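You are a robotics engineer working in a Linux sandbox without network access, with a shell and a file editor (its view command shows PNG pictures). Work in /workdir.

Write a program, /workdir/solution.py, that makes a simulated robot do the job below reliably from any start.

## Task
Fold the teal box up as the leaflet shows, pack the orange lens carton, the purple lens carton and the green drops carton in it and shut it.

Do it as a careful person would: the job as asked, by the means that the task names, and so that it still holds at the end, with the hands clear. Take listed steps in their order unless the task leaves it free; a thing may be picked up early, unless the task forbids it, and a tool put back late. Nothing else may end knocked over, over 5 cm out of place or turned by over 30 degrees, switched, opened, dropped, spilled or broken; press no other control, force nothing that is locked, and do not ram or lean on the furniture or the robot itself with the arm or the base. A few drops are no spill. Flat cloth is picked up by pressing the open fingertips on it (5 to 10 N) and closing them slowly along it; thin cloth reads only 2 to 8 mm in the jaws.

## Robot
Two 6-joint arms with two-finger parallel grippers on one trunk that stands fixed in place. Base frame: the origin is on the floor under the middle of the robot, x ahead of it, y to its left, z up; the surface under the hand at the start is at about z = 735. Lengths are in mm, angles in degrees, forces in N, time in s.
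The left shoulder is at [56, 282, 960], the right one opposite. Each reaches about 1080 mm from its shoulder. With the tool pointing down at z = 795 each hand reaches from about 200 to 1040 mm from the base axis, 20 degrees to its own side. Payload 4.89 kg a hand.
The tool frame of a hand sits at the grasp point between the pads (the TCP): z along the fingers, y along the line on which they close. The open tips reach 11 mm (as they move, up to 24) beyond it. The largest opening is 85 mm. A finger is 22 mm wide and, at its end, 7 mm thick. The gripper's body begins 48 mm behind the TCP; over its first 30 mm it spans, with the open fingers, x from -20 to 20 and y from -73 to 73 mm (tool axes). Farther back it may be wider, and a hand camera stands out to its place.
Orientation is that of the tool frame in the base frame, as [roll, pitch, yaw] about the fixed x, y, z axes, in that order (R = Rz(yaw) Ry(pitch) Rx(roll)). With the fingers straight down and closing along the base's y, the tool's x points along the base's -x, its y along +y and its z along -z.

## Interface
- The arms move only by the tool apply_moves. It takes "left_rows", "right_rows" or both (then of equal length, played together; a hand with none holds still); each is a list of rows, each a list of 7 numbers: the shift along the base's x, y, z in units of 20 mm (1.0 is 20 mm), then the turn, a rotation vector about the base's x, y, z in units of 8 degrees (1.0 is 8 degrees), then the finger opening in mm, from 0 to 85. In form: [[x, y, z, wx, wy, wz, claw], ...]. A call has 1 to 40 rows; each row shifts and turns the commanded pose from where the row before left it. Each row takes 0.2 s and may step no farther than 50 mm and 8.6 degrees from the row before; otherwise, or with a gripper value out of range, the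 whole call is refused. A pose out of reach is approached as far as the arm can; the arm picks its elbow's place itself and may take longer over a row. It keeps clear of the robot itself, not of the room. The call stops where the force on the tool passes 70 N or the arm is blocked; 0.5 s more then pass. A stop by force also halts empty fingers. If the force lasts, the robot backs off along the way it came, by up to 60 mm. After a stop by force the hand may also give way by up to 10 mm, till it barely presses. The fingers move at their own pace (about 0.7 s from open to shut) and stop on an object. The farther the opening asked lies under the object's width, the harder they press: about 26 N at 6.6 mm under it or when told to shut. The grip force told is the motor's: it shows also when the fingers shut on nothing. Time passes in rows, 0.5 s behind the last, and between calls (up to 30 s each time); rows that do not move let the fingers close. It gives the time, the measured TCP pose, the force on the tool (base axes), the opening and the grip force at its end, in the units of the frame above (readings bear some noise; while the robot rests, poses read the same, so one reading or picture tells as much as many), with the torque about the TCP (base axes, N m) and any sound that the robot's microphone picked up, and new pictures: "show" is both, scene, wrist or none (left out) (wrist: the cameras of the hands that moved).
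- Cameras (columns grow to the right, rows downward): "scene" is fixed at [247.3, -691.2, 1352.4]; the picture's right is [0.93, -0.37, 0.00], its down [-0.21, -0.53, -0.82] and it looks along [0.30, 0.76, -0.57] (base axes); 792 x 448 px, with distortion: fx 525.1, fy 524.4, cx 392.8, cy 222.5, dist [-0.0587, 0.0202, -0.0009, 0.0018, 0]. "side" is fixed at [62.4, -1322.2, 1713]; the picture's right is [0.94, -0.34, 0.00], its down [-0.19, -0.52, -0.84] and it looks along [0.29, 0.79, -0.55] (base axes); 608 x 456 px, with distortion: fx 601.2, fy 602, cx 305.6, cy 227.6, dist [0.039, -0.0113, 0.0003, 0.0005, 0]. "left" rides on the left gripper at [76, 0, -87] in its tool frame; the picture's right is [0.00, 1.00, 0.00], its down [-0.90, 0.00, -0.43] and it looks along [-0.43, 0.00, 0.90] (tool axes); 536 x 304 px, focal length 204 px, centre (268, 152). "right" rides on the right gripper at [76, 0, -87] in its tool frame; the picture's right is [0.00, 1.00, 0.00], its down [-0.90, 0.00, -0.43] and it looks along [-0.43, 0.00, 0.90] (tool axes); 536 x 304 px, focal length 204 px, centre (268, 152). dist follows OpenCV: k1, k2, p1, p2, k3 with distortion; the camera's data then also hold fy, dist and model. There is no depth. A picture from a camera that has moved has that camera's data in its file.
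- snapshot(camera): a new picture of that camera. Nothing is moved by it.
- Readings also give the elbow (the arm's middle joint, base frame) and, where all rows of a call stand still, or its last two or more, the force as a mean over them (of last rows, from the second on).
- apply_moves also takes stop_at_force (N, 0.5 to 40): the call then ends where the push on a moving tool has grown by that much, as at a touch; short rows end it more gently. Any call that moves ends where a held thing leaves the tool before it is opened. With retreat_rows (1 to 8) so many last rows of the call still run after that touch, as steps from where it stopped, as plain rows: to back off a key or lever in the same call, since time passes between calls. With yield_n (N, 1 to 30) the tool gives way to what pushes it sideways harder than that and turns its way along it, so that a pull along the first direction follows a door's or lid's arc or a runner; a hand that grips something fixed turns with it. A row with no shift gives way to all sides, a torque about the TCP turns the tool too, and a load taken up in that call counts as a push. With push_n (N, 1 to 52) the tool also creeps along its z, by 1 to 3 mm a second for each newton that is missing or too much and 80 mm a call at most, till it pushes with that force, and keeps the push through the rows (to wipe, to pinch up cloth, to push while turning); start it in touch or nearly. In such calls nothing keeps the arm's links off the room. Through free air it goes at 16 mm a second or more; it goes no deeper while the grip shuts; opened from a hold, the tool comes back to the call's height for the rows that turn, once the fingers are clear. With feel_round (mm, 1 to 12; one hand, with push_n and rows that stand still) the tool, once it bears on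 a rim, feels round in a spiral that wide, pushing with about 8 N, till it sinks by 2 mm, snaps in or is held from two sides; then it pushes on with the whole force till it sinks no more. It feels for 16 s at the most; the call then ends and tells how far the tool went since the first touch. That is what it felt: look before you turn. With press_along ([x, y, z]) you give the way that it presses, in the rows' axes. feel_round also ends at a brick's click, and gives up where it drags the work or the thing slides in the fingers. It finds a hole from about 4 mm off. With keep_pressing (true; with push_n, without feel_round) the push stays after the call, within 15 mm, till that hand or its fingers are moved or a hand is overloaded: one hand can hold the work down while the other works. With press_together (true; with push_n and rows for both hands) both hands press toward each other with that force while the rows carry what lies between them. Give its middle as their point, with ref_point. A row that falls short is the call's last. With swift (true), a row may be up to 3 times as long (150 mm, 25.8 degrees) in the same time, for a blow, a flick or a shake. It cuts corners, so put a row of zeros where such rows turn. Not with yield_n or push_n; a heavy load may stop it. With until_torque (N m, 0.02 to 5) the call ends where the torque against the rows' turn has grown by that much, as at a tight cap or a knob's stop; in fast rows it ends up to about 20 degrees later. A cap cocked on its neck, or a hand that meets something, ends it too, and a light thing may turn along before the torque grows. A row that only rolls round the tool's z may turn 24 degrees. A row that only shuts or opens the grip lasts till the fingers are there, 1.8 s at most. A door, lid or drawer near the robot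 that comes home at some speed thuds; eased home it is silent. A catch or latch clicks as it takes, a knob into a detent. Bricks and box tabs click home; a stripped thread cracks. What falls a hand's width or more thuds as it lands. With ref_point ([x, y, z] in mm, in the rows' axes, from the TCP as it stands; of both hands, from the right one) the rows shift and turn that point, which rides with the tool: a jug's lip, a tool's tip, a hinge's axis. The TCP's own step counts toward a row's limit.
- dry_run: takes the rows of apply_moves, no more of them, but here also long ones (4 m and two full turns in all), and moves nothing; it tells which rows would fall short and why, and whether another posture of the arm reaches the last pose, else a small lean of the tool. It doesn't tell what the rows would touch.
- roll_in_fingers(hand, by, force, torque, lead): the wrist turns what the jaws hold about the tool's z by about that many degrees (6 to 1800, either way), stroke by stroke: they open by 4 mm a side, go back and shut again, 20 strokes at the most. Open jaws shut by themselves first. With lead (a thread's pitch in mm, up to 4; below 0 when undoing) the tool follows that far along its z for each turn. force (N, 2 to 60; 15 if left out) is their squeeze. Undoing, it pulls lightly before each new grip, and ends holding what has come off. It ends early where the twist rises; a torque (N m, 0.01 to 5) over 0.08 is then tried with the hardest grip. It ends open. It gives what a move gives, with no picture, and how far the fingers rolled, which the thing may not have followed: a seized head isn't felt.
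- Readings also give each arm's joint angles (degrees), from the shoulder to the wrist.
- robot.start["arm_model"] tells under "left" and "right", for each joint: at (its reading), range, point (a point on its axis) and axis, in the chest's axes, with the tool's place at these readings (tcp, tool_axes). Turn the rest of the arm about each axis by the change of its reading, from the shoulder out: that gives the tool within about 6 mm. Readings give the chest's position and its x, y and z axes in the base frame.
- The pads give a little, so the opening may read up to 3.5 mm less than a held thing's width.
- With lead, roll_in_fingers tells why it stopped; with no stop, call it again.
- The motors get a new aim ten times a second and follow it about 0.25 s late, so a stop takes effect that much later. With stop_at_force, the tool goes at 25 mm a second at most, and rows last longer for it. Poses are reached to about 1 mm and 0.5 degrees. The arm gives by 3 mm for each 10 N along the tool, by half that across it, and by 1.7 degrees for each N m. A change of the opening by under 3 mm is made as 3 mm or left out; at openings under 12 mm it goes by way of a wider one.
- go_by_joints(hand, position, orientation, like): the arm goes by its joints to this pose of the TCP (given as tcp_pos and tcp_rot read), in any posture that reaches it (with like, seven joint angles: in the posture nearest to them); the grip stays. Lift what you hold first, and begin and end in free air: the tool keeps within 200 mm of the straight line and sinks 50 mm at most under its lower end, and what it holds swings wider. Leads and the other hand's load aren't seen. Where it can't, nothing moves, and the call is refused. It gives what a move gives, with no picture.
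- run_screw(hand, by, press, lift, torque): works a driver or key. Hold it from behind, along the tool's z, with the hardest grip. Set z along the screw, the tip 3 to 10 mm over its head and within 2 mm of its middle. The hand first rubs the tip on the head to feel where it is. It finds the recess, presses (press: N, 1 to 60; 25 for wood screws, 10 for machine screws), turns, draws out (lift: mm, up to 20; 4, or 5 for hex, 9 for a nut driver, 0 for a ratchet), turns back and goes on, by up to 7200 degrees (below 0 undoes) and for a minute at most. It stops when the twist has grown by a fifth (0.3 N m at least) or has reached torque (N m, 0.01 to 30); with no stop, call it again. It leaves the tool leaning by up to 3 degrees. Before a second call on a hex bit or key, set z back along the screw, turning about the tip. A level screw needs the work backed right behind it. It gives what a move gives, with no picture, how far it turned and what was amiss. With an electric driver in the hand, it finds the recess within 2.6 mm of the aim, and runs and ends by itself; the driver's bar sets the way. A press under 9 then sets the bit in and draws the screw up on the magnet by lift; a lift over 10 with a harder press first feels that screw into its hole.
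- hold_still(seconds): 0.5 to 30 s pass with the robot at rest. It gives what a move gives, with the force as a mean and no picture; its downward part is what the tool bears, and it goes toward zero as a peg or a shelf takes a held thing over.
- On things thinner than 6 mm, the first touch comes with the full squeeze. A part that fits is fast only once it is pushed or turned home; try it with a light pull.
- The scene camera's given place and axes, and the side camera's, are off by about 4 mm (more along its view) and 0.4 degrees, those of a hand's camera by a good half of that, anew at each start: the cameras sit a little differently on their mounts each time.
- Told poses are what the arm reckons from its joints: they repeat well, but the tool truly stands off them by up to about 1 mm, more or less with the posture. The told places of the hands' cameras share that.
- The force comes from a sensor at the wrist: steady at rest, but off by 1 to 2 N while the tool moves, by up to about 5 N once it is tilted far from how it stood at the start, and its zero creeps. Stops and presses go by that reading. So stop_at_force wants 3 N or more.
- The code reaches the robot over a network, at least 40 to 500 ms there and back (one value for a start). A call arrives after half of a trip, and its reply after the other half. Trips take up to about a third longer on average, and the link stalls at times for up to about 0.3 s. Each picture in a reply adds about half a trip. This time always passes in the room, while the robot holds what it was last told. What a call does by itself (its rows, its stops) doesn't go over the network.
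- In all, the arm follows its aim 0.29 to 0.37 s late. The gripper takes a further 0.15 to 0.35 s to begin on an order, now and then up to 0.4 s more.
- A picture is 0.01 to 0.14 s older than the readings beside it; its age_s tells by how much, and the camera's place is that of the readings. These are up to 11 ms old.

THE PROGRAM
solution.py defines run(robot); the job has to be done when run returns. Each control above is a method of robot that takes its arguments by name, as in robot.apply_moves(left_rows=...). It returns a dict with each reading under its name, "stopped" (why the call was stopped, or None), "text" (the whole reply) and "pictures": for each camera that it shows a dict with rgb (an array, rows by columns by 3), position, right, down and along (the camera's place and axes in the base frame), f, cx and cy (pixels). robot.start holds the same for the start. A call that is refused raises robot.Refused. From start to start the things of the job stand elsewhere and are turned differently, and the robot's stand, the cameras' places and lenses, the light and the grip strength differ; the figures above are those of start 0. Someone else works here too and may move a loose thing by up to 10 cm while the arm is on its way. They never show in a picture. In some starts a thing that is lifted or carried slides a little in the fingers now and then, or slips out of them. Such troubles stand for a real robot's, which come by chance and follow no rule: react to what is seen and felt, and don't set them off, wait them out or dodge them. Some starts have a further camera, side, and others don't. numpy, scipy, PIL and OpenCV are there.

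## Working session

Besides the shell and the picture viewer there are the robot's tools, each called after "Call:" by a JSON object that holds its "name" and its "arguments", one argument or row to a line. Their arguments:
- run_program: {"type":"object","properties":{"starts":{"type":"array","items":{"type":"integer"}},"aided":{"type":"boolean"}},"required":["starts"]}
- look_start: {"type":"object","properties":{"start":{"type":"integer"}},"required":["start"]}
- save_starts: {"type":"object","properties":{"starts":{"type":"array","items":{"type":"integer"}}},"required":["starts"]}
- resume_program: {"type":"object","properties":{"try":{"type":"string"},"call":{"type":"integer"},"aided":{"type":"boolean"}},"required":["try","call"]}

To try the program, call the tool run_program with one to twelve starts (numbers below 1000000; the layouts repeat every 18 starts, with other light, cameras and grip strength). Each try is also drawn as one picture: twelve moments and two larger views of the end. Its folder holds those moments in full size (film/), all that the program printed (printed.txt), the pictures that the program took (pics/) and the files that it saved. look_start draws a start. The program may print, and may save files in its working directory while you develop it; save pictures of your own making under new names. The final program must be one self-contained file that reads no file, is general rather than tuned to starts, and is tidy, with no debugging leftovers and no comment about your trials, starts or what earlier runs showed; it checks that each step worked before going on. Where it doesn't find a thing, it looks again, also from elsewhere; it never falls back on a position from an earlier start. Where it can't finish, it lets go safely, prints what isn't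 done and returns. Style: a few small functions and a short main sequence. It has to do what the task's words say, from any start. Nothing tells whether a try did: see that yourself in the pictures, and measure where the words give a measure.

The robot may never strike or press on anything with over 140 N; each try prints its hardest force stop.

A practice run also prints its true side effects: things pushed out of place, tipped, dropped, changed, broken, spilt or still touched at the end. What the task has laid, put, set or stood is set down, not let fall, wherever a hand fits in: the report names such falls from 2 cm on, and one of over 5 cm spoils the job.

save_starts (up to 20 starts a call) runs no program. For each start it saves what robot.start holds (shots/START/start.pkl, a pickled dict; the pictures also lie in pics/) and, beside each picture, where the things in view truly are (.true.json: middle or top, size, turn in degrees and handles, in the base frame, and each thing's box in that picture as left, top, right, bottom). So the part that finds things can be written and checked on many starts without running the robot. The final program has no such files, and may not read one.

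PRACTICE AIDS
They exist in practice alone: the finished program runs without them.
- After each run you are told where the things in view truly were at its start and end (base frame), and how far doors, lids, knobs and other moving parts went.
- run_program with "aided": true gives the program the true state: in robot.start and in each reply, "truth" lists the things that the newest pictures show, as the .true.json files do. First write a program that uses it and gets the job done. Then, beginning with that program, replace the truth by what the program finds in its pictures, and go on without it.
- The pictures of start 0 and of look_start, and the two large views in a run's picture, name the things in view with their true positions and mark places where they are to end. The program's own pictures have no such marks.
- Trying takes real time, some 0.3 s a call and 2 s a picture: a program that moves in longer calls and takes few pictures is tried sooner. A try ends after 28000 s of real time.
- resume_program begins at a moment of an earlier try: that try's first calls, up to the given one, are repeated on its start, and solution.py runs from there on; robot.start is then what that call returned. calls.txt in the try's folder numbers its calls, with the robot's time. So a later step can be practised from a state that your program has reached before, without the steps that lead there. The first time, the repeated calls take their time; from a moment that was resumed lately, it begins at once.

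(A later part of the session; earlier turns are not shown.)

```bash
cd /workdir; grep -h "drag:" runs/036_start*/log.txt | cut -c1-170; sed -n 59,60p runs/036_start2/calls.txt | cut -c1-900; ls runs/036_start2; sed -n '8,50p' runs/036_start2/log.txt | grep -v "travel<rest\|survey" | cut -c1-150; grep "mount" runs/036*/log.txt
```

```text
59 t158 drag:634 l[ 61.9 111.7   3.6] F[-2.3 -4.9 12.1] g0.0/30 e3.1 | r[ 86.5 355.6   3.6] F[-2.8 -3.4 13.5] g0.0/20 e2.8 
77 t202 drag:634 l[15.1 -5.3  3.5] F[-3.7 -3.9 10.7] g0.0/31 e2.6 | r[ 20.6 240.7   3.4] F[-3.5 -2.7 12.8] g0.0/30 e1.8 
59 t137 drag:634 l[  4.2 159.8   4. ] F[ 0.7 -0.8  3.2] g0.0 e117.0 | r[  4.3 -84.9   4.3] F[-0.7  0.9  0.9] g0.0/29 e117.6 stopped in row 8 (left hand): the force on the
83 t195 drag:634 l[  3.3 138.5   4.1] F[-0.4 -2.8  4.9] g0.0 e55.2 | r[   1.5 -105.4    4.3] F[-0.3  1.8  1.5] g0.0/28 e55.6 stopped in row 10 (left hand): the force on t
107 t254 drag:634 l[ -1.3 165.    4.5] F[ 0.6 -0.4  1. ] g0.0 e20.2 | r[ -2.6 -81.4   4. ] F[-0.8  1.9  2.1] g0.0/26 e18.9 stopped in row 7 (left hand): the force on the 
131 t309 drag:634 l[ -3.8 187.6   3.2] F[ 0.9  5.9 12.6] g0.0/24 e2.8 | r[ -3.7 -58.5   3.4] F[-0.6  6.1 11.4] g0.0/28 e2.1 
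59 136.9 s apply_moves
60 138.1 s apply_moves
calls.txt
film
film.png
log.txt
pics
printed.txt
solution.py
state0.pkl
state154.pkl
state172.pkl
state191.pkl
7 SNAP right [452.0, 145.0, 736.0] 1.0  o[559, -322, 744]42 p[389, -286, 744]-69 g[567, -116, 744]-111
      fit_box [ 445.5  278.  -176.1] q0.31  4.5s
      fit_box [ 445.5  278.  -176.1] q0.32  3.3s
      fit_box [450.7 142.6   0.6] q0.99  3.2s
      choose_workplace [460. -30.   0.] 0.4s
      choose_parking [ 735. -270.   90.] 0.0s
9 t35 travel<pick:646 r[ 113.1 -263.4  110.5] F[-0.5  0.3  0.1] g85.2 e0.6 
10 SNAP right [452.0, 145.0, 736.0] 1.0  o[559, -322, 744]42 p[389, -286, 744]-69 g[567, -116, 744]-111
      carton g [ 567.4 -116.3  249.5] 0.85
11 t37 pick:654 r[ 113.6 -260.    35. ] F[-0.1 -0.2  0.5] g54.4 e0.3 
12 t39 touch<pick:655 r[ 114.1 -260.3    6.1] F[0.2 0.2 0.5] g54.1 e0.3 
13 t41 grip<pick:656 r[ 114.2 -260.3    3.3] F[0.  0.8 0.3] g35.5/10 e0.4 
14 t43 travel<carry:666 r[ 279.7 -416.1   35.4] F[-0.2  0.2 -0.4] g35.5/10 e0.7 
15 SNAP right [452.0, 145.0, 736.0] 1.0  o[559, -322, 744]42 p[389, -286, 744]-69 g[735, -271, 776]-90
      carton g [ 735.6 -269.7  270.4] 0.88
16 t44 carry:671 r[ 280.2 -415.6   35.5] F[-0.5 -0.4 -0.8] g35.5/10 e0.3 
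17 t47 touch<carry:672 r[ 280.1 -415.4    3.4] F[-0.3 -0.1  0.4] g35.5/10 e0.4 TOUCH
18 t49 grip<carry:673 r[ 280.1 -415.4    4.1] F[-0.4 -0.1 -0.2] g41.1 e0.0 
19 t50 carry:674 r[ 280.1 -415.4   74.1] F[0.  0.3 0.1] g41.1 e0.0 
      choose_parking [ 545. -390.   90.] 0.0s
21 t55 travel<pick:646 r[ 103.2 -467.3  109.8] F[-0.1  0.3 -0.3] g84.8 e0.9 
22 SNAP right [452.0, 145.0, 736.0] 1.0  o[559, -322, 744]42 p[389, -286, 744]-69 g[735, -270, 744]-90
      carton o [ 558.7 -321.9   42.5] 0.91
23 t57 pick:654 r[ 102.5 -465.5   35.2] F[0.1 0.4 0.5] g62.1 e0.8 
24 t59 touch<pick:655 r[ 102.7 -465.5    5.7] F[ 0.1 -0.   0.4] g62.1 e0.6 
25 t61 grip<pick:656 r[ 102.7 -465.6    2. ] F[ 0.7 -0.4  0.3] g43.5/11 e0.6 
26 t64 travel<carry:666 r[  88.1 -534.    35.8] F[-0.2  0.4 -0.3] g43.5/11 e0.8 
27 SNAP right [452.0, 145.0, 736.0] 1.0  o[545, -391, 778]90 p[389, -286, 744]-69 g[735, -270, 744]-90
      carton o [ 546.3 -388.9   89.7] 0.79
28 t65 carry:671 r[  88.4 -534.2   35.7] F[-0.3  0.3 -0.4] g43.5/10 e0.6 
29 t67 touch<carry:672 r[  88.8 -534.3    3.4] F[-0.4  0.2  0.1] g43.5/11 e0.4 
30 t69 grip<carry:673 r[  88.8 -534.4    4.2] F[-0.2  0.1  0.5] g48.8 e0.4 
31 t70 carry:674 r[  88.5 -534.8   73.9] F[-0.4  0.1 -0.8] g48.8 e0.5 
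      choose_parking [ 400. -390.   90.] 0.0s
33 t78 travel<pick:646 r[ -68.6 -429.7  110. ] F[ 0.6 -0.1 -0.4] g84.8 e0.6 
34 SNAP right [452.0, 145.0, 736.0] 1.0  o[545, -391, 744]90 p[389, -286, 744]-69 g[735, -270, 744]-90
      carton p [ 387.  -285.5  291. ] 0.84
35 t80 pick:654 r[ -68.2 -426.5   35. ] F[ 0.1 -0.4  0.5] g62.1 e0.9 
36 t82 touch<pick:655 r[ -68.6 -426.5    5.9] F[-0.2  0.   0.8] g62.1 e1.0 
37 t84 grip<pick:656 r[ -68.7 -426.6    2.4] F[-0.2  0.5  1.1] g43.5/10 e1.0 
runs/036_start17/log.txt:      fit_box [ 697.1   75.1 -179.6] q0.98  mount [-1.7 -0.6  2.9  1.5 -0.8  2.1] 2.0s
runs/036_start17/log.txt:      fit_box [ 696.7   76.2 -179.8] q0.97  mount [ 0.1 -0.4 -3.2  1.2  1.4  2.2] 1.8s
runs/036_start2/log.txt:      fit_box [464.3 -20.1  -0. ] q0.98  mount [-2.9 -0.4 -0.4  0.9  4.  -3.5] 3.7s
runs/036_start2/log.txt:      fit_box [464.5 -19.4  -0. ] q0.98  mount [-0.9  0.  -2.3  3.2 -2.8 -1.5] 2.6s
```

View /workdir/runs/036_start2/film.png

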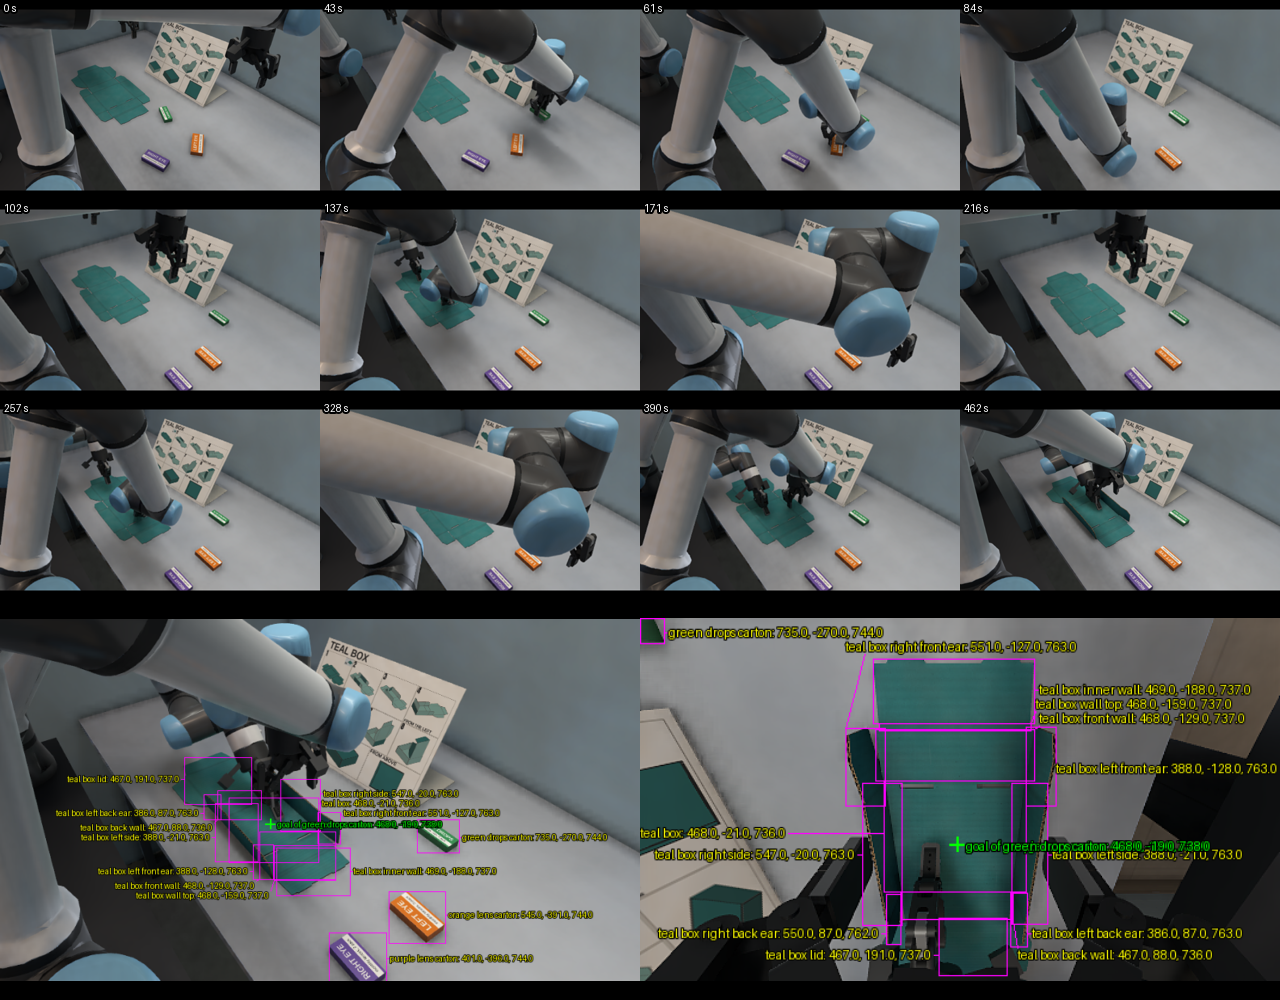

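```bash
cd /workdir; ls; wc -l src/*; cat src/a_model.py
```

```text
__pycache__
build.py
dev.py
dev2.py
dev3.py
harness.py
last.sh
mock.py
mont.py
pics
runs
shots
solution.py
src
start0
tl.py
v
  178 src/a_model.py
  169 src/b_vision.py
   72 src/c_place.py
  134 src/d_rig.py
  159 src/e_find.py
  287 src/f_fold.py
  999 total
"""Fold the teal mailer box, pack the three cartons in it and shut it.

Box frame: the origin lies on the table under the middle of the box's floor, v points to the lid
and u across, away from the robot. The "front" hand works on the side of the front wall, the
"back" hand on the side of the lid. Folded card springs back, so each panel is folded well past
its place and held there, while the other hand pins the box to the table.
"""
import re
from collections import namedtuple
from contextlib import suppress

import cv2
import numpy as np
from scipy.optimize import least_squares, minimize
from scipy.spatial.transform import Rotation

TABLE = 735.0
U, V, Z = np.eye(3)
BASE = np.zeros(3)                       # the base frame, at the table's height, as a thing's pose
ARM_BASE = {"left": np.array([60.0, 420.0]), "right": np.array([60.0, -420.0])}
CAMERA = np.array([76.0, 0.0, -87.0])    # a hand's camera in its tool frame
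HALF = 1.3                               # half the card's thickness
WALL = 53.5                              # a wall's height from hinge to hinge
GRIP_HEIGHT = 6                          # the fingertips over a gripped carton's underside
TEAL = 175                               # hues are in degrees
MARGIN = 30                              # pixels added round a picture
CELL = 5                                 # the grid on which the table is mapped
CELLS = np.mgrid[150:1150:CELL, -750:800:CELL, TABLE:TABLE + 1][..., 0].transpose(1, 2, 0)
Pose = namedtuple("Pose", "place axes opening")
# A carton is set down at its "entry" (u, v, turn), where the hand fits in, then slid to u = "slot".
Carton = namedtuple("Carton", "name hue chroma size entry slot")
CARTONS = [Carton("green drops carton", 130, 0.075, (84, 36, 18), (0, 52, 0), 0),
           Carton("orange lens carton", 24, 0.35, (92, 44, 19), (-12, -17, 90), -41),
           Carton("purple lens carton", 268, 0.1, (92, 44, 19), (17, -17, 90), 17)]


class Failed(Exception):
    """A step that could not be done."""


# ---------------------------------------------------------------- geometry

def cos(degrees):
    return np.cos(np.radians(degrees))


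def sin(degrees):
    return np.sin(np.radians(degrees))


def at(u, v, z=0.0):
    return np.array([u, v, z], float)


def turn(axis, degrees):
    return cv2.Rodrigues(np.radians(degrees) * np.asarray(axis, float))[0]


def wrap(degrees, period=360):
    return (degrees + period / 2) % period - period / 2


def placed(points, pose):
    """Points of a thing in the base frame; its pose is x, y and turn."""
    return points @ turn(Z, pose[2]).T + [pose[0], pose[1], TABLE]


def relative(pose, frame):
    """A thing's pose in the frame of another."""
    return np.r_[(at(*pose[:2]) - at(*frame[:2])) @ turn(Z, frame[2])[:, :2], wrap(pose[2] - frame[2])]


def close_to(pose, other, distance, degrees):
    offset = relative(pose, other)
    return np.hypot(*offset[:2]) < distance and abs(offset[2]) < degrees


def tool(fingers, camera):
    """Tool axes with the fingers along one direction and the camera toward another."""
    x = camera - fingers * (camera @ fingers)
    x = x / np.linalg.norm(x)
    return np.c_[x, np.cross(fingers, x), fingers]


def lean(side, degrees, camera):
    """Tool axes with the fingers down and the hand leaning toward a side."""
    return tool(-sin(degrees) * side - cos(degrees) * Z, camera)


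def finger_length(opening):
    return 24 - 57.15 + np.sqrt(57.15 ** 2 - (opening / 2 - 5.6) ** 2)


def tips(frame, point, axes, opening=0, side=0 * U):
    """The pose that brings the fingertips' middle, or the pad on one side, to a point of a thing."""
    offset = at(0, np.sign(axes[:, 1] @ side) * opening / 2, finger_length(opening))
    return Pose(placed(point - axes @ offset, frame), turn(Z, frame[2]) @ axes, opening)


def eye(frame, point, camera, tilt=0):
    """The pose that brings the hand's camera to a point, on that side of the hand."""
    axes = lean(-camera, tilt, camera)
    return Pose(placed(point - axes @ CAMERA, frame), turn(Z, frame[2]) @ axes, 85)


def spaced(start, poses, step):
    """A path through these poses, one pose for each row of a move."""
    path = []
    for pose in poses:
        shift, spin = pose.place - start.place, Rotation.from_matrix(pose.axes @ start.axes.T).as_rotvec(degrees=True)
        count = int(np.ceil(max(np.linalg.norm(shift) / step, np.linalg.norm(spin) / 8, 1)))
        path += [Pose(start.place + shift * k / count, turn(spin, k / count) @ start.axes, pose.opening)
                 for k in range(1, count + 1)]
        start = pose
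    return path


def block(carton, margin=0):
    """A carton's corners in its own frame, the lower four first."""
    corners = np.array([(x, y, z) for z in (0, 2) for x, y in ((-1, -1), (1, -1), (1, 1), (-1, 1))])
    return corners * (np.array(carton.size) / 2 + [margin, margin, 0])


def make_panels():
    """The blank as it lies flat. Each panel: parent, a point of its hinge, way out, outline."""
    def strip(*corners):
        return list(corners) + [(-u, v) for u, v in corners[::-1]]

    panels = {"floor": (None, (0, 0), U, strip((76.5, -82), (76.5, 81))),
              "front": ("floor", (0, -82), -V, strip((77, -82), (77, -135.5))),
              "top": ("front", (0, -135.5), -V, strip((73.5, -135.5), (73.5, -142))),
              "inner": ("top", (0, -142), -V, strip((73.5, -142), (70.5, -192.3), (59, -192.3), (59, -195.3),
                                                    (25, -195.3), (25, -192.3))),
              "back": ("floor", (0, 81), V, strip((77, 81), (77, 134.5))),
              "lid": ("back", (0, 134.5), V, strip((72.3, 134.5), (72.3, 288))),
              "flap": ("lid", (0, 288), V, strip((67, 288), (55, 332)))}
    side = [(76.5, -79.3), (129, -79.3), (129, 79.3), (76.5, 79.3)]
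    ear = [(79.5, 79.3), (127, 79.3), (127, 118), (117.5, 138), (79.5, 138)]
    wing = [(72.3, 141), (84, 146), (104, 166), (116.5, 190), (116.5, 263), (72.3, 280)]
    for s in (1, -1):
        panels["side", s] = ("floor", (76.5 * s, 0), s * U, [(s * u, v) for u, v in side])
        panels["wing", s] = ("lid", (72.3 * s, 0), s * U, [(s * u, v) for u, v in wing])
        for e in (1, -1):
            panels["ear", s, e] = (("side", s), (0, 79.3 * e), e * V, [(s * u, e * v) for u, v in ear])
    return {name: (parent, at(*hinge, HALF), out, np.array([at(*p, HALF) for p in outline]))
            for name, (parent, hinge, out, outline) in panels.items()}


PANELS = make_panels()


def folded(angles):
    """Each panel's turn and shift from flat, for these hinge angles."""
    moves = {None: (np.eye(3), np.zeros(3))}
    for name, (parent, hinge, out, _) in PANELS.items():
        fold = turn(np.cross(out, Z), angles.get(name, 0))
        rotation, shift = moves[parent]
        moves[name] = (rotation @ fold, rotation @ (hinge - fold @ hinge) + shift)
    return moves


def outlines(angles, pose):
    """Each panel's corners in the base frame."""
    moves = folded(angles)
    return {name: placed(PANELS[name][3] @ moves[name][0].T + moves[name][1], pose) for name in PANELS}


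def rim(corners, spacing):
    """Points along a closed outline, clear of its corners, with the outline's direction at each."""
    points, directions = [], []
    for a, b in zip(corners, np.roll(corners, -1, 0)):
        length = np.linalg.norm(b - a)
        for t in np.arange(4, length - 3, spacing):
            points.append(a + (b - a) * t / length)
            directions.append((b - a) / length)
    return np.array(points), np.array(directions)
```

```bash
cd /workdir; cat src/b_vision.py src/c_place.py
```

```text
# ---------------------------------------------------------------- seeing

class View:
    """A hand camera's picture, balanced so that the table is white."""

    def __init__(self, picture, mount):
        rgb = picture["rgb"].astype(np.float32)
        pixels = rgb[::3, ::3].reshape(-1, 3)
        pixels = pixels[np.ptp(pixels, axis=1) < 0.3 * pixels.max(1)]
        light, level = pixels.sum(1), np.percentile(pixels.sum(1), 85)
        self.rgb = rgb / np.median(pixels[(light > 0.75 * level) & (light <= level)], 0)
        smooth = cv2.GaussianBlur(self.rgb, (0, 0), 0.7)
        self.hue, strength, light = cv2.split(cv2.cvtColor(smooth, cv2.COLOR_RGB2HSV))
        self.chroma = strength * light
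        self.teal = (abs(wrap(self.hue - TEAL)) < 20) & (strength > 0.33) & (self.chroma > 0.07)
        self.dark = (light < 0.4) & ~self.teal
        self.evidence = np.where(self.teal, 1, np.where(self.dark, 0, -1)).astype(np.float32)
        self.place = np.array(picture["position"], float)
        self.axes = np.array([picture["right"], picture["down"], picture["along"]], float)
        self.f, self.centre = picture["f"], np.array([picture["cx"], picture["cy"]]) - 0.5
        self.mount = mount    # how the camera truly sits: a shift in mm and a turn in mrad

    def project(self, points, mount=None):
        mount = self.mount if mount is None else mount
        local = (points - self.place) @ self.axes.T
        local = local + mount[:3] + np.cross(mount[3:] / 1000, local)
        return self.f * local[..., :2] / np.maximum(local[..., 2:], 10) + self.centre

    def ground(self, pixels, z):
        rays = np.c_[(pixels - self.centre) / self.f, np.ones(len(pixels))] @ self.axes
        return self.place + rays * (z - self.place[2]) / np.minimum(rays[:, 2:], -0.05)

    def cover(self, polygons):
        mask = np.zeros(self.teal.shape, np.uint8)
        for corners in polygons:
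            cv2.fillPoly(mask, [np.rint(16 * self.project(corners)).astype(np.int32)], 1, shift=4)
        return mask


def sample(image, pixels, outside=0.0):
    pixels = pixels.astype(np.float32)
    return cv2.remap(image.astype(np.float32), pixels[..., 0], pixels[..., 1], cv2.INTER_LINEAR,
                     borderMode=cv2.BORDER_CONSTANT, borderValue=outside)


def silhouette(view, angles, pose, skip):
    """Points of the box's expected outline in a view: panel, flat place, pixel, outward normal."""
    moves, mask = folded(angles), view.cover(outlines(angles, pose).values())
    viewer = turn(Z, -pose[2]) @ (view.place - [pose[0], pose[1], TABLE])
    for name in PANELS:
        if name in skip:
            continue
        rotation, shift = moves[name]
        flat, along = rim(PANELS[name][3], 5)
        flat[:, 2] += HALF * np.sign((rotation.T @ (viewer - shift))[2] - HALF)
        pixels, ahead = (view.project(placed(p @ rotation.T + shift, pose)) for p in (flat, flat + along))
        normals = (ahead - pixels)[:, ::-1] * [1, -1]
        normals /= np.linalg.norm(normals, axis=1, keepdims=True) + 1e-9
        for way in (normals, -normals):
            probes = pixels[:, None] + way[:, None] * np.array([3, 5.5, -2.5, -5])[:, None]
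            covered = sample(mask, probes, 0.5)
            keep = (covered[:, :2].max(1) < 0.1) & (covered[:, 2:].min(1) > 0.9)
            if keep.any():
                yield name, flat[keep], pixels[keep], way[keep]


def find_edges(view, pixels, normals, reach):
    """How far along each normal teal turns into table (nan where it doesn't), and which are unhidden."""
    steps = np.arange(-reach - 4, reach + 4.1, 0.5)
    probes = pixels[:, None] + normals[:, None] * steps[:, None]
    teal = sample(np.maximum(view.rgb[..., 1] - view.rgb[..., 0], 0), probes)
    dark = sample(view.dark, probes, 1.0)
    offsets = np.full(len(pixels), np.nan)
    for i, line in enumerate(teal):
        k = 8 + np.argmax(np.convolve(line, [-1] * 8 + [0] + [1] * 8, "valid"))
        inner, outer = line[k - 8:k - 4].mean(), line[k + 5:k + 9].mean()
        if inner > 0.08 and outer < 0.35 * inner and dark[i, k + 4:k + 9].max() < 0.5:
            offsets[i] = steps[k - 4] - 0.25 + 0.5 * np.clip((line[k - 4:k + 5] - outer) / (inner - outer), 0, 1).sum()
    return offsets, dark[:, abs(steps) <= 4].max(1) < 0.5


def fit_box(views, angles, pose, free=(), skip=(), calibrate=False):
    """Fit the pose, the free hinges and perhaps the camera's mount to the teal outline.

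    Returns the pose, the angles, the mount and the share of the outline that is where it should be."""
    start = np.r_[pose, [angles[name] for name in free], views[0].mount, 0.0]
    spread = np.r_[100, 100, 50, [30] * len(free), np.repeat([0.8, 1.5], 3) * (1 if calibrate else 1e-4), 0.5]

    def unpack(x):
        return x[:3], {**angles, **dict(zip(free, x[3:-7]))}, x[-7:-1]

    def misses(x, matches):
        now, bent, mount = unpack(x)
        moves = folded(bent)
        return np.concatenate([[0.0]] + [
            ((view.project(placed(flat @ moves[name][0].T + moves[name][1], now), mount) - seen) * way).sum(1) + x[-1]
            for view, name, flat, seen, way in matches])

    x = start
    for reach in (12, 7, 3, 3):
        matches, expected = [], 0
        for view in views:
            for name, flat, pixels, way in silhouette(view, unpack(x)[1], x[:3], skip):
                offsets, unhidden = find_edges(view, pixels, way, reach)
                ok = np.isfinite(offsets)
                matches.append((view, name, flat[ok], (pixels + way * offsets[:, None])[ok], way[ok]))
                expected += (unhidden | ok).sum()
        x = start + spread * least_squares(
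            lambda d: np.r_[misses(start + spread * d, matches), 0.5 * d], (x - start) / spread,
            loss="cauchy", f_scale=reach / 5, x_scale="jac", max_nfev=12).x
    return (*unpack(x), (abs(misses(x, matches)) < 1.2).sum() / max(expected, 40))


def search_box(views, angles, skip=()):
    """The box's pose and the quality of its fit, wherever it lies in these views."""
    shape = outlines(angles, (0, 0, 0)).values()
    points = np.concatenate([c.mean(0) + (c - c.mean(0)) * share for c in shape for share in (0.4, 0.9)])
    maps = [cv2.GaussianBlur(view.evidence, (0, 0), 3) for view in views]
    places = np.mgrid[200:1000:14, -500:600:14, 0:1].reshape(3, -1).T.astype(float)
    places = places[sum(sample(m, v.project(places + TABLE * Z)[None])[0] for v, m in zip(views, maps)) > 0]
    if not len(places):
        return None, 0.0
    guesses = []
    for yaw in range(-180, 180, 5):
        trial = places[:, None] + points @ turn(Z, yaw).T
        score = sum(sample(m, v.project(trial)).sum(1) for v, m in zip(views, maps))
        guesses.append((score.max(), (*places[score.argmax(), :2], yaw)))
    fits = [fit_box(views, angles, guess, skip=skip) for _, guess in sorted(guesses)[-3:]]
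    pose, _, _, quality = max(fits, key=lambda fit: fit[3])
    return pose, quality


def likeliest(view, shapes, pose):
    """Of several sets of hinge angles, the one with which the box best covers the teal in a view."""
    return max(shapes, key=lambda angles: (view.cover(outlines(angles, pose).values()) * view.evidence).sum())


def find_carton(view, carton, bottom=0.0):
    """A carton's pose in a view, and how well its coloured faces and its label match there, from 0 to 1."""
    shown = np.clip(view.chroma / carton.chroma - 0.5, 0, 1) * (abs(wrap(view.hue - carton.hue)) < 22)
    shown = np.pad(cv2.morphologyEx(shown.astype(np.float32), cv2.MORPH_CLOSE, np.ones((3, 3))), MARGIN)
    unhidden = np.pad(~view.dark, MARGIN) | (shown > 0.5)
    corners = block(carton) + bottom * Z
    label = corners[4:] * [1, 0.3, 1] - 0.27 * carton.size[1] * V

    def match(pose, window):
        drawn = np.zeros(4 * np.array(shown[window].shape), np.uint8)
        for points, value in ((corners, 255), (label, 0)):
            pixels = 4 * (view.project(placed(points, pose)) + MARGIN + 0.5 - [window[1].start, window[0].start]) - 0.5
            cv2.fillConvexPoly(drawn, cv2.convexHull(np.rint(16 * pixels).astype(np.int32)), value, shift=4)
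        drawn = cv2.resize(drawn, shown[window].shape[::-1], interpolation=cv2.INTER_AREA) / 255
        visible = (drawn * unhidden[window]).sum()
        return 2 * (drawn * shown[window]).sum() / (visible + shown[window].sum()), visible / (drawn.sum() + 1)

    _, blobs, stats, _ = cv2.connectedComponentsWithStats(cv2.dilate(np.uint8(shown > 0.5), np.ones((9, 9))))
    best = None, 0.0
    for blob in 1 + np.argsort(-stats[1:, cv2.CC_STAT_AREA])[:3]:
        left, top, width, height, area = stats[blob]
        if 400 < area < 40000:
            window = np.s_[max(0, top - 30):top + height + 30, max(0, left - 30):left + width + 30]
            pixels = np.argwhere((blobs == blob) & (shown > 0.5))[:, ::-1] - MARGIN
            middle, (a, b), yaw = cv2.minAreaRect(np.float32(view.ground(pixels, TABLE + corners[4, 2])[:, :2]))
            for flip in (0, 180):
                pose = np.array([*middle, yaw + 90 * (a < b) + flip])
                for size in (6, 2):
                    pose = minimize(lambda x: -match(x, window)[0], pose, method="Nelder-Mead", options=dict(
                        initial_simplex=pose + size * np.eye(4, 3), xatol=0.2, fatol=0.001)).x
                best = max(best, (pose, np.prod(match(pose, window))), key=lambda found: found[1])
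    return best


# ---------------------------------------------------------------- making room

def room_map(views, things):
    """For each cell of the table, the distance to anything but these things: a rim, a wall, the leaflet."""
    plain = np.zeros(CELLS.shape[:2], bool)
    cluttered = plain.copy()
    for view in views:
        fingers = view.dark.astype(np.uint8)
        fingers[:int(view.centre[1]) + 20] = 0
        hidden = cv2.dilate(fingers, np.ones((23, 23), np.uint8)) > 0
        own = cv2.dilate(view.cover(things), np.ones((17, 17), np.uint8)) > 0
        shade = np.log(cv2.GaussianBlur(view.rgb, (0, 0), 1.0) + 0.1)
        contrast = cv2.morphologyEx(shade, cv2.MORPH_GRADIENT, np.ones((5, 5), np.uint8)).max(2)
        pixels = view.project(CELLS)
        plain |= sample(~hidden, pixels) > 0.9
        cluttered |= sample(((contrast > 0.2) | view.dark | view.teal) & ~own & ~hidden, pixels) > 0.3
    free = np.pad(plain & ~cluttered, 1).astype(np.uint8)
    _, labels, stats, _ = cv2.connectedComponentsWithStats(cv2.morphologyEx(free, cv2.MORPH_OPEN, np.ones((25, 25))))
    table = labels == 1 + stats[1:, cv2.CC_STAT_AREA].argmax()
    return CELL * cv2.distanceTransform(table.astype(np.uint8), cv2.DIST_L2, 5)[1:-1, 1:-1]


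def room_at(room, points):
    return sample(room, (points[..., 1::-1] - CELLS[0, 0, 1::-1]) / CELL)


def strain(name, points):
    """By how much these points lie outside the comfortable reach of an arm."""
    distance = np.linalg.norm(points[..., :2] - ARM_BASE[name], axis=-1)
    return np.maximum(0, np.maximum(330 - distance, distance - 850))


def roles(yaw):
    """The names of the front hand and the back hand."""
    return ("right", "left") if cos(yaw) > 0 else ("left", "right")


def choose_workplace(room, box):
    """Where to fold: square to the robot, with room all round and within reach of both arms."""
    yaw = 0 if cos(box[2]) > 0 else 180
    front, back = roles(yaw)
    places = np.mgrid[350:850:10, -200:300:10, TABLE:TABLE + 1].reshape(3, -1).T[:, None]
    ahead = turn(Z, yaw) @ V
    needed = np.array([u * U + v * ahead for u in range(-150, 201, 25) for v in range(-240, 381, 20)])
    cost = np.maximum(0, 30 - room_at(room, places + needed)).reshape(len(places), 15, -1).max(2).sum(1)
    for name, works in ((front, [(-120, 0), (120, 0), (0, -230), (0, 215)]), (back, [(-110, 230), (110, 230), (0, 340)])):
        cost += 2 * strain(name, places + [u * U + v * ahead for u, v in works]).sum(1)
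    cost += 0.05 * np.linalg.norm(places[:, 0, :2] - (at(480, 0) - 30 * ahead)[:2], axis=1)
    return np.array([*places[cost.argmin(), 0, :2], yaw])


def trail(start, end):
    """The table's cells that the flat box covers on its way between two poses, or that the hands need there."""
    mask = np.zeros(CELLS.shape[:2], np.uint8)
    shapes = [placed(np.array([at(-165, -250), at(165, -250), at(165, 385), at(-165, 385)]), end)]
    for share in np.linspace(0, 1, 12):
        shapes += outlines({}, start + share * np.r_[end[:2] - start[:2], wrap(end[2] - start[2])]).values()
    for corners in shapes:
        cv2.fillPoly(mask, [np.rint((corners[:, 1::-1] - CELLS[0, 0, 1::-1]) / CELL).astype(np.int32)], 1)
    return CELL * cv2.distanceTransform(1 - mask, cv2.DIST_L2, 5)


def choose_parking(room, clear, name, carton, others, workplace):
    """A free place for a carton, off the box's trail and within reach of that arm."""
    cost = 3 * np.maximum(0, 90 - room) + np.maximum(0, 110 - clear) + 5 * np.maximum(0, 60 - clear)
    cost = cost + 3 * strain(name, CELLS) + 0.15 * np.linalg.norm(CELLS[..., :2] - carton[:2], axis=-1)
    cost += 0.1 * np.linalg.norm(CELLS[..., :2] - workplace[:2], axis=-1)
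    for other in others:
        cost += 5 * np.maximum(0, 120 - np.linalg.norm(CELLS[..., :2] - other[:2], axis=-1))
    return np.r_[CELLS.reshape(-1, 3)[cost.argmin(), :2], 90]
```

```bash
cd /workdir; cat src/d_rig.py src/e_find.py
```

```text
# ---------------------------------------------------------------- moving

class Hand:
    """One arm: where it was last sent, what it reads and what it sees."""

    def __init__(self, rig, name):
        self.rig, self.name, self.mount, self.pressing = rig, name, np.zeros(6), False
        self.aim = Pose(None, None, min(85, round(float(self.read("opening")))))
        self.sync()

    def read(self, key):
        return np.array(self.rig.reply[f"{self.name}_{key}"], float)

    def sync(self):
        """Take the measured pose as the one that the next rows start from."""
        axes = Rotation.from_euler("xyz", self.read("tcp_rot"), degrees=True).as_matrix()
        self.aim = Pose(self.read("tcp_pos"), axes, self.aim.opening)

    def shifted(self, shift, opening=None):
        return Pose(self.aim.place + shift, self.aim.axes, self.aim.opening if opening is None else opening)

    def rows(self, path):
        rows = []
        for pose in path:
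            spin = Rotation.from_matrix(pose.axes @ self.aim.axes.T).as_rotvec(degrees=True)
            rows.append([*(pose.place - self.aim.place) / 20, *spin / 8, pose.opening])
            self.aim = pose
        return np.array(rows).tolist()

    def move(self, poses, **options):
        return self.rig.move({self: poses}, **options)

    def touch(self, pose, force, step):
        """Move toward a pose until something is felt. Returns how far short of it that was."""
        self.move([pose], step=step, stop_at_force=force)
        return np.linalg.norm(self.read("tcp_pos") - pose.place)

    def grip(self, opening):
        self.move([self.shifted(0, opening)] * 4)
        return float(self.read("opening"))

    def press(self, force, along=-Z, seconds=1.2):
        """Press on, and keep pressing until this hand is moved again."""
        self.move([self.aim] * round(5 * seconds), push_n=force, press_along=along.tolist(), keep_pressing=True)
        self.pressing = True

    def lift_off(self):
        if self.pressing:
            self.pressing = False
            self.move([self.shifted(30 * Z)] * 2, step=15)
            self.sync()

    def travel(self, pose, clearance=45):
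        """Go to a pose through free air, over the box, with the camera passing on the robot's side."""
        self.lift_off()
        stops = [pose]
        if self.aim.axes[:, 0] @ pose.axes[:, 0] < 0.1:
            stops.insert(0, Pose((self.aim.place + pose.place) / 2, tool(-Z, -U), pose.opening))
        path = [self.aim] + spaced(self.aim, stops, 40)
        path = [p._replace(place=np.r_[p.place[:2], max(p.place[2], self.rig.height(p.place) + clearance + 20)])
                for p in path]
        self.move(path + [pose] * 3, step=48)
        self.sync()
        if np.linalg.norm(self.aim.place - pose.place) > 12:
            raise Failed(f"the {self.name} hand cannot get there")

    def rest(self):
        self.travel(tips(BASE, at(440, 1.25 * ARM_BASE[self.name][1], 260), tool(-Z, -U), 85))

    def look(self, pose=None):
        if pose is not None:
            self.travel(pose)
        return View(self.rig.robot.snapshot(camera=self.name)["pictures"][self.name], self.mount)


class Rig:
    """The robot's two hands, and what is known of the box, the cartons and the table."""

    def __init__(self, robot):
        self.robot, self.reply = robot, robot.start
        self.hands = {name: Hand(self, name) for name in ARM_BASE}
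        self.box = self.workplace = self.room = self.front = self.back = self.near = None
        self.angles, self.cartons = {}, {}

    def tips(self, *arguments):
        return tips(self.box, *arguments)

    def height(self, place):
        """How high the things on the table stand round a place."""
        if self.box is None:
            return TABLE + 60
        points = np.concatenate([rim(corners, 20)[0] for corners in outlines(self.angles, self.box).values()])
        distance = np.linalg.norm(points[:, :2] - place[:2], axis=1)
        return max(TABLE + 20, (points[:, 2] - 1.5 * np.maximum(0, distance - 80)).max())

    def wait(self, seconds):
        self.reply = self.robot.hold_still(seconds=seconds)

    def move(self, poses, step=40, carrying=False, **options):
        """Send hands through their lists of poses. Returns False if a touch ended the move."""
        paths = {hand: spaced(hand.aim, wanted, step) for hand, wanted in poses.items()}
        count = max(map(len, paths.values()))
        paths = {hand: path + path[-1:] * (count - len(path)) for hand, path in paths.items()}
        for first in range(0, count, 40):
            rows = {f"{hand.name}_rows": hand.rows(path[first:first + 40]) for hand, path in paths.items()}
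            self.reply = self.robot.apply_moves(**rows, **options)
            why = self.reply["stopped"]
            if not why:
                continue
            for hand in paths:
                hand.sync()
            if "held thing left" in why:
                done = min(count - 1, first + int(re.search(r"row (\d+)", why).group(1)))
                return self.move({hand: path[done:] for hand, path in paths.items()}, step, **options)
            if "as much as was asked" in why:
                return False
            raise Failed(why)
        return True

    def withdraw(self):
        """Let go of whatever is held or pressed, and take both hands away."""
        for hand in sorted(self.hands.values(), key=lambda hand: hand.pressing):
            with suppress(Failed):
                hand.lift_off()
                hand.sync()
                if hand.read("opening") > 15 and hand.read("grasp_force") > 10:
                    hand.touch(hand.shifted((TABLE + 20 - hand.aim.place[2]) * Z), 4, 10)
                if hand.aim.place[2] < TABLE + 200:
                    hand.grip(min(85, round(float(hand.read("opening"))) + 6))
                    hand.move([hand.shifted(-60 * hand.aim.axes[:, 2])], step=15)
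            with suppress(Failed):
                hand.rest()


# ---------------------------------------------------------------- finding and arranging things

def survey(rig):
    """Look the table over from high up with both hands, for the box and the cartons."""
    views = []
    for hand in rig.hands.values():
        hand.lift_off()
    rig.move({hand: [hand.shifted(max(0, TABLE + 365 - hand.aim.place[2]) * Z)] for hand in rig.hands.values()})
    for x, y, tilt in ((380, 0.6, 10), (600, 0.6, 0), (480, 1.0, 10), (700, 0.4, 10)):
        rig.move({hand: [eye(BASE, at(x, y * ARM_BASE[name][1], 450), -U, tilt)] * 3
                  for name, hand in rig.hands.items()})
        views += [hand.look() for hand in rig.hands.values()]
        if len(views) > 2 and recognise(rig, views):
            return views
    raise Failed("the box and the three cartons were not all found")


def recognise(rig, views):
    """Update the poses of the box and the cartons from these views. Returns whether all were found."""
    box, quality = rig.box, 0
    if box is not None:
        box, _, _, quality = fit_box(views, rig.angles, box)
    if quality < 0.6:
        box, quality = search_box(views, rig.angles)
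    if quality < 0.4:
        return False
    rig.box = box
    for carton in CARTONS:
        pose, match = max((find_carton(view, carton) for view in views), key=lambda found: found[1])
        if match < 0.65:
            return False
        rig.cartons[carton] = pose
    return True


def locate(rig, hand, v, hinge=None):
    """Look at the box from above one end and update its pose, and perhaps a hinge's angle."""
    view, angles = hand.look(eye(rig.box, at(0, v, 250), np.sign(v) * V)), rig.angles
    if hinge:
        angles = likeliest(view, [{**angles, hinge: angle} for angle in range(0, 121, 10)], rig.box)
    box, angles, _, quality = fit_box([view], angles, rig.box, [hinge] if hinge else [])
    if quality < 0.5:
        rig.withdraw()
        survey(rig)
        raise Failed("the box was not where it had been seen")
    rig.box, rig.angles = box, angles


def calibrate(rig, hand, other):
    """Find how a hand's camera truly sits, from three views of the flat box."""
    other.rest()
    views = [hand.look(eye(rig.box, point + 250 * Z, camera)) for point, camera in
             ((270 * V, V), (30 * V + 110 * rig.near, rig.near), (-180 * V, -V))]
    box, _, mount, quality = fit_box(views, rig.angles, rig.box, calibrate=True)
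    if quality < 0.7:
        survey(rig)
        raise Failed("the box was not where it had been seen")
    rig.box, hand.mount = box, mount


def pin(rig, hand, point, axes, force):
    """Hold the box down on the table with shut fingertips."""
    hand.travel(rig.tips(at(*point[:2], 70), axes))
    if not 2 < hand.touch(rig.tips(point - 6 * Z, axes), 5, 10) < 14:
        raise Failed("the box was not felt where it had been seen")
    hand.press(force)


def drag(rig):
    """Slide the box to the workplace, with one hand pressing on its floor and one on its lid."""
    start, way = rig.box, np.r_[rig.workplace[:2] - rig.box[:2], wrap(rig.workplace[2] - rig.box[2])]
    points = {rig.front: at(0, -30, 2.6), rig.back: at(0, 215, 2.6)}
    for hand in points:
        hand.rest()
    for hand, point in points.items():
        outward = np.sign(ARM_BASE[hand.name][1]) * V
        pin(rig, hand, point, turn(Z, -start[2]) @ lean(outward, 20, -U), 12)
    shares = np.linspace(0, 1, 2 + int(np.linalg.norm(way * [1, 1, 4]) / 12))
    rig.move({hand: [hand.shifted(placed(point, start + share * way) - placed(point, start)) for share in shares]
              for hand, point in points.items()}, push_n=12, press_along=[0, 0, -1])
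    rig.box = start + way


def pick(rig, carton, goal):
    """Take a carton by its long sides with a hand that also reaches the goal, and return that hand."""
    for _ in range(5):
        pose, width = rig.cartons[carton], carton.size[1]
        hand, idle = sorted((rig.front, rig.back), key=lambda hand: strain(hand.name, np.array([pose, goal])).sum())
        bottom, axes = 2 * HALF * in_tray(rig, pose), tool(-Z, -np.sign(cos(pose[2])) * U)
        idle.rest()
        seen, match = find_carton(hand.look(tips(pose, at(0, 0, 110), axes, 85)), carton, bottom)
        if match < 0.55:
            survey(rig)
            continue
        rig.cartons[carton] = seen = np.r_[seen[:2], pose[2] + wrap(seen[2] - pose[2], 180)]
        if not close_to(seen, pose, 25, 25):
            continue
        opening = width + (8 if bottom else 18)
        hand.move([tips(seen, at(0, 0, 65 if bottom else 35), axes, opening)] * 3)
        if hand.touch(tips(seen, at(0, 0, bottom + GRIP_HEIGHT), axes, opening), 5, 10) < 4:
            if abs(hand.grip(width - 4) - width) < 4 and hand.read("grasp_force") > 5:
                return hand
            hand.grip(opening)
    raise Failed(f"the {carton.name} could not be gripped")


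def carry(rig, hand, carton, goal, bottom=0.0):
    """Carry the held carton, low over whatever is on the way, and set it down."""
    width, top = carton.size[1], 75 if bottom else 35
    axes = tool(-Z, -np.sign(cos(goal[2] + 10 * np.sign(ARM_BASE[hand.name][1]))) * U)
    hand.travel(tips(goal, at(0, 0, top), axes, width - 4), clearance=18)
    held, match = find_carton(hand.look(), carton, top - GRIP_HEIGHT)
    if hand.read("grasp_force") < 5:
        raise Failed(f"the {carton.name} slipped")
    slid = relative(held, goal)[0] if match > 0.55 else 0
    hand.move([tips(goal, at(-slid, 0, top), axes, width - 4)])
    hand.touch(tips(goal, at(-slid, 0, bottom + GRIP_HEIGHT - 3), axes, width - 4), 4, 5)
    hand.grip(width + 5)
    hand.move([hand.shifted(70 * Z)], step=15)
    rig.cartons[carton] = goal


def in_tray(rig, pose):
    return bool((abs(relative(pose, rig.box)[:2]) < 75).all())


def arrange(rig):
    """Move the cartons out of the way and the box to the workplace."""
    for _ in range(8):
        clear = trail(rig.box, rig.workplace)
        blocking = [carton for carton, pose in rig.cartons.items()
                    if room_at(clear, placed(block(carton), pose)[None]).min() < 20]
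        if not blocking and close_to(rig.box, rig.workplace, 15, 4):
            return
        for carton in blocking:
            pose = rig.cartons[carton]
            name = min((rig.front, rig.back), key=lambda hand: strain(hand.name, pose)).name
            others = [other for key, other in rig.cartons.items() if key != carton]
            goal = choose_parking(rig.room, clear, name, pose, others, rig.workplace)
            carry(rig, pick(rig, carton, goal), carton, goal)
        if not blocking:
            drag(rig)
        survey(rig)
    raise Failed("there is no room to fold the box")


def make_room(rig):
    """Find everything, choose where to fold and lay the box there."""
    views = survey(rig)
    things = [placed(block(carton, 12)[4:], pose) for carton, pose in rig.cartons.items()]
    rig.room = room_map(views, things + list(outlines(rig.angles, rig.box).values()))
    rig.workplace = choose_workplace(rig.room, rig.box)
    rig.front, rig.back = (rig.hands[name] for name in roles(rig.workplace[2]))
    rig.near = -np.sign(cos(rig.workplace[2])) * U
    arrange(rig)
    calibrate(rig, rig.back, rig.front)
    calibrate(rig, rig.front, rig.back)
```

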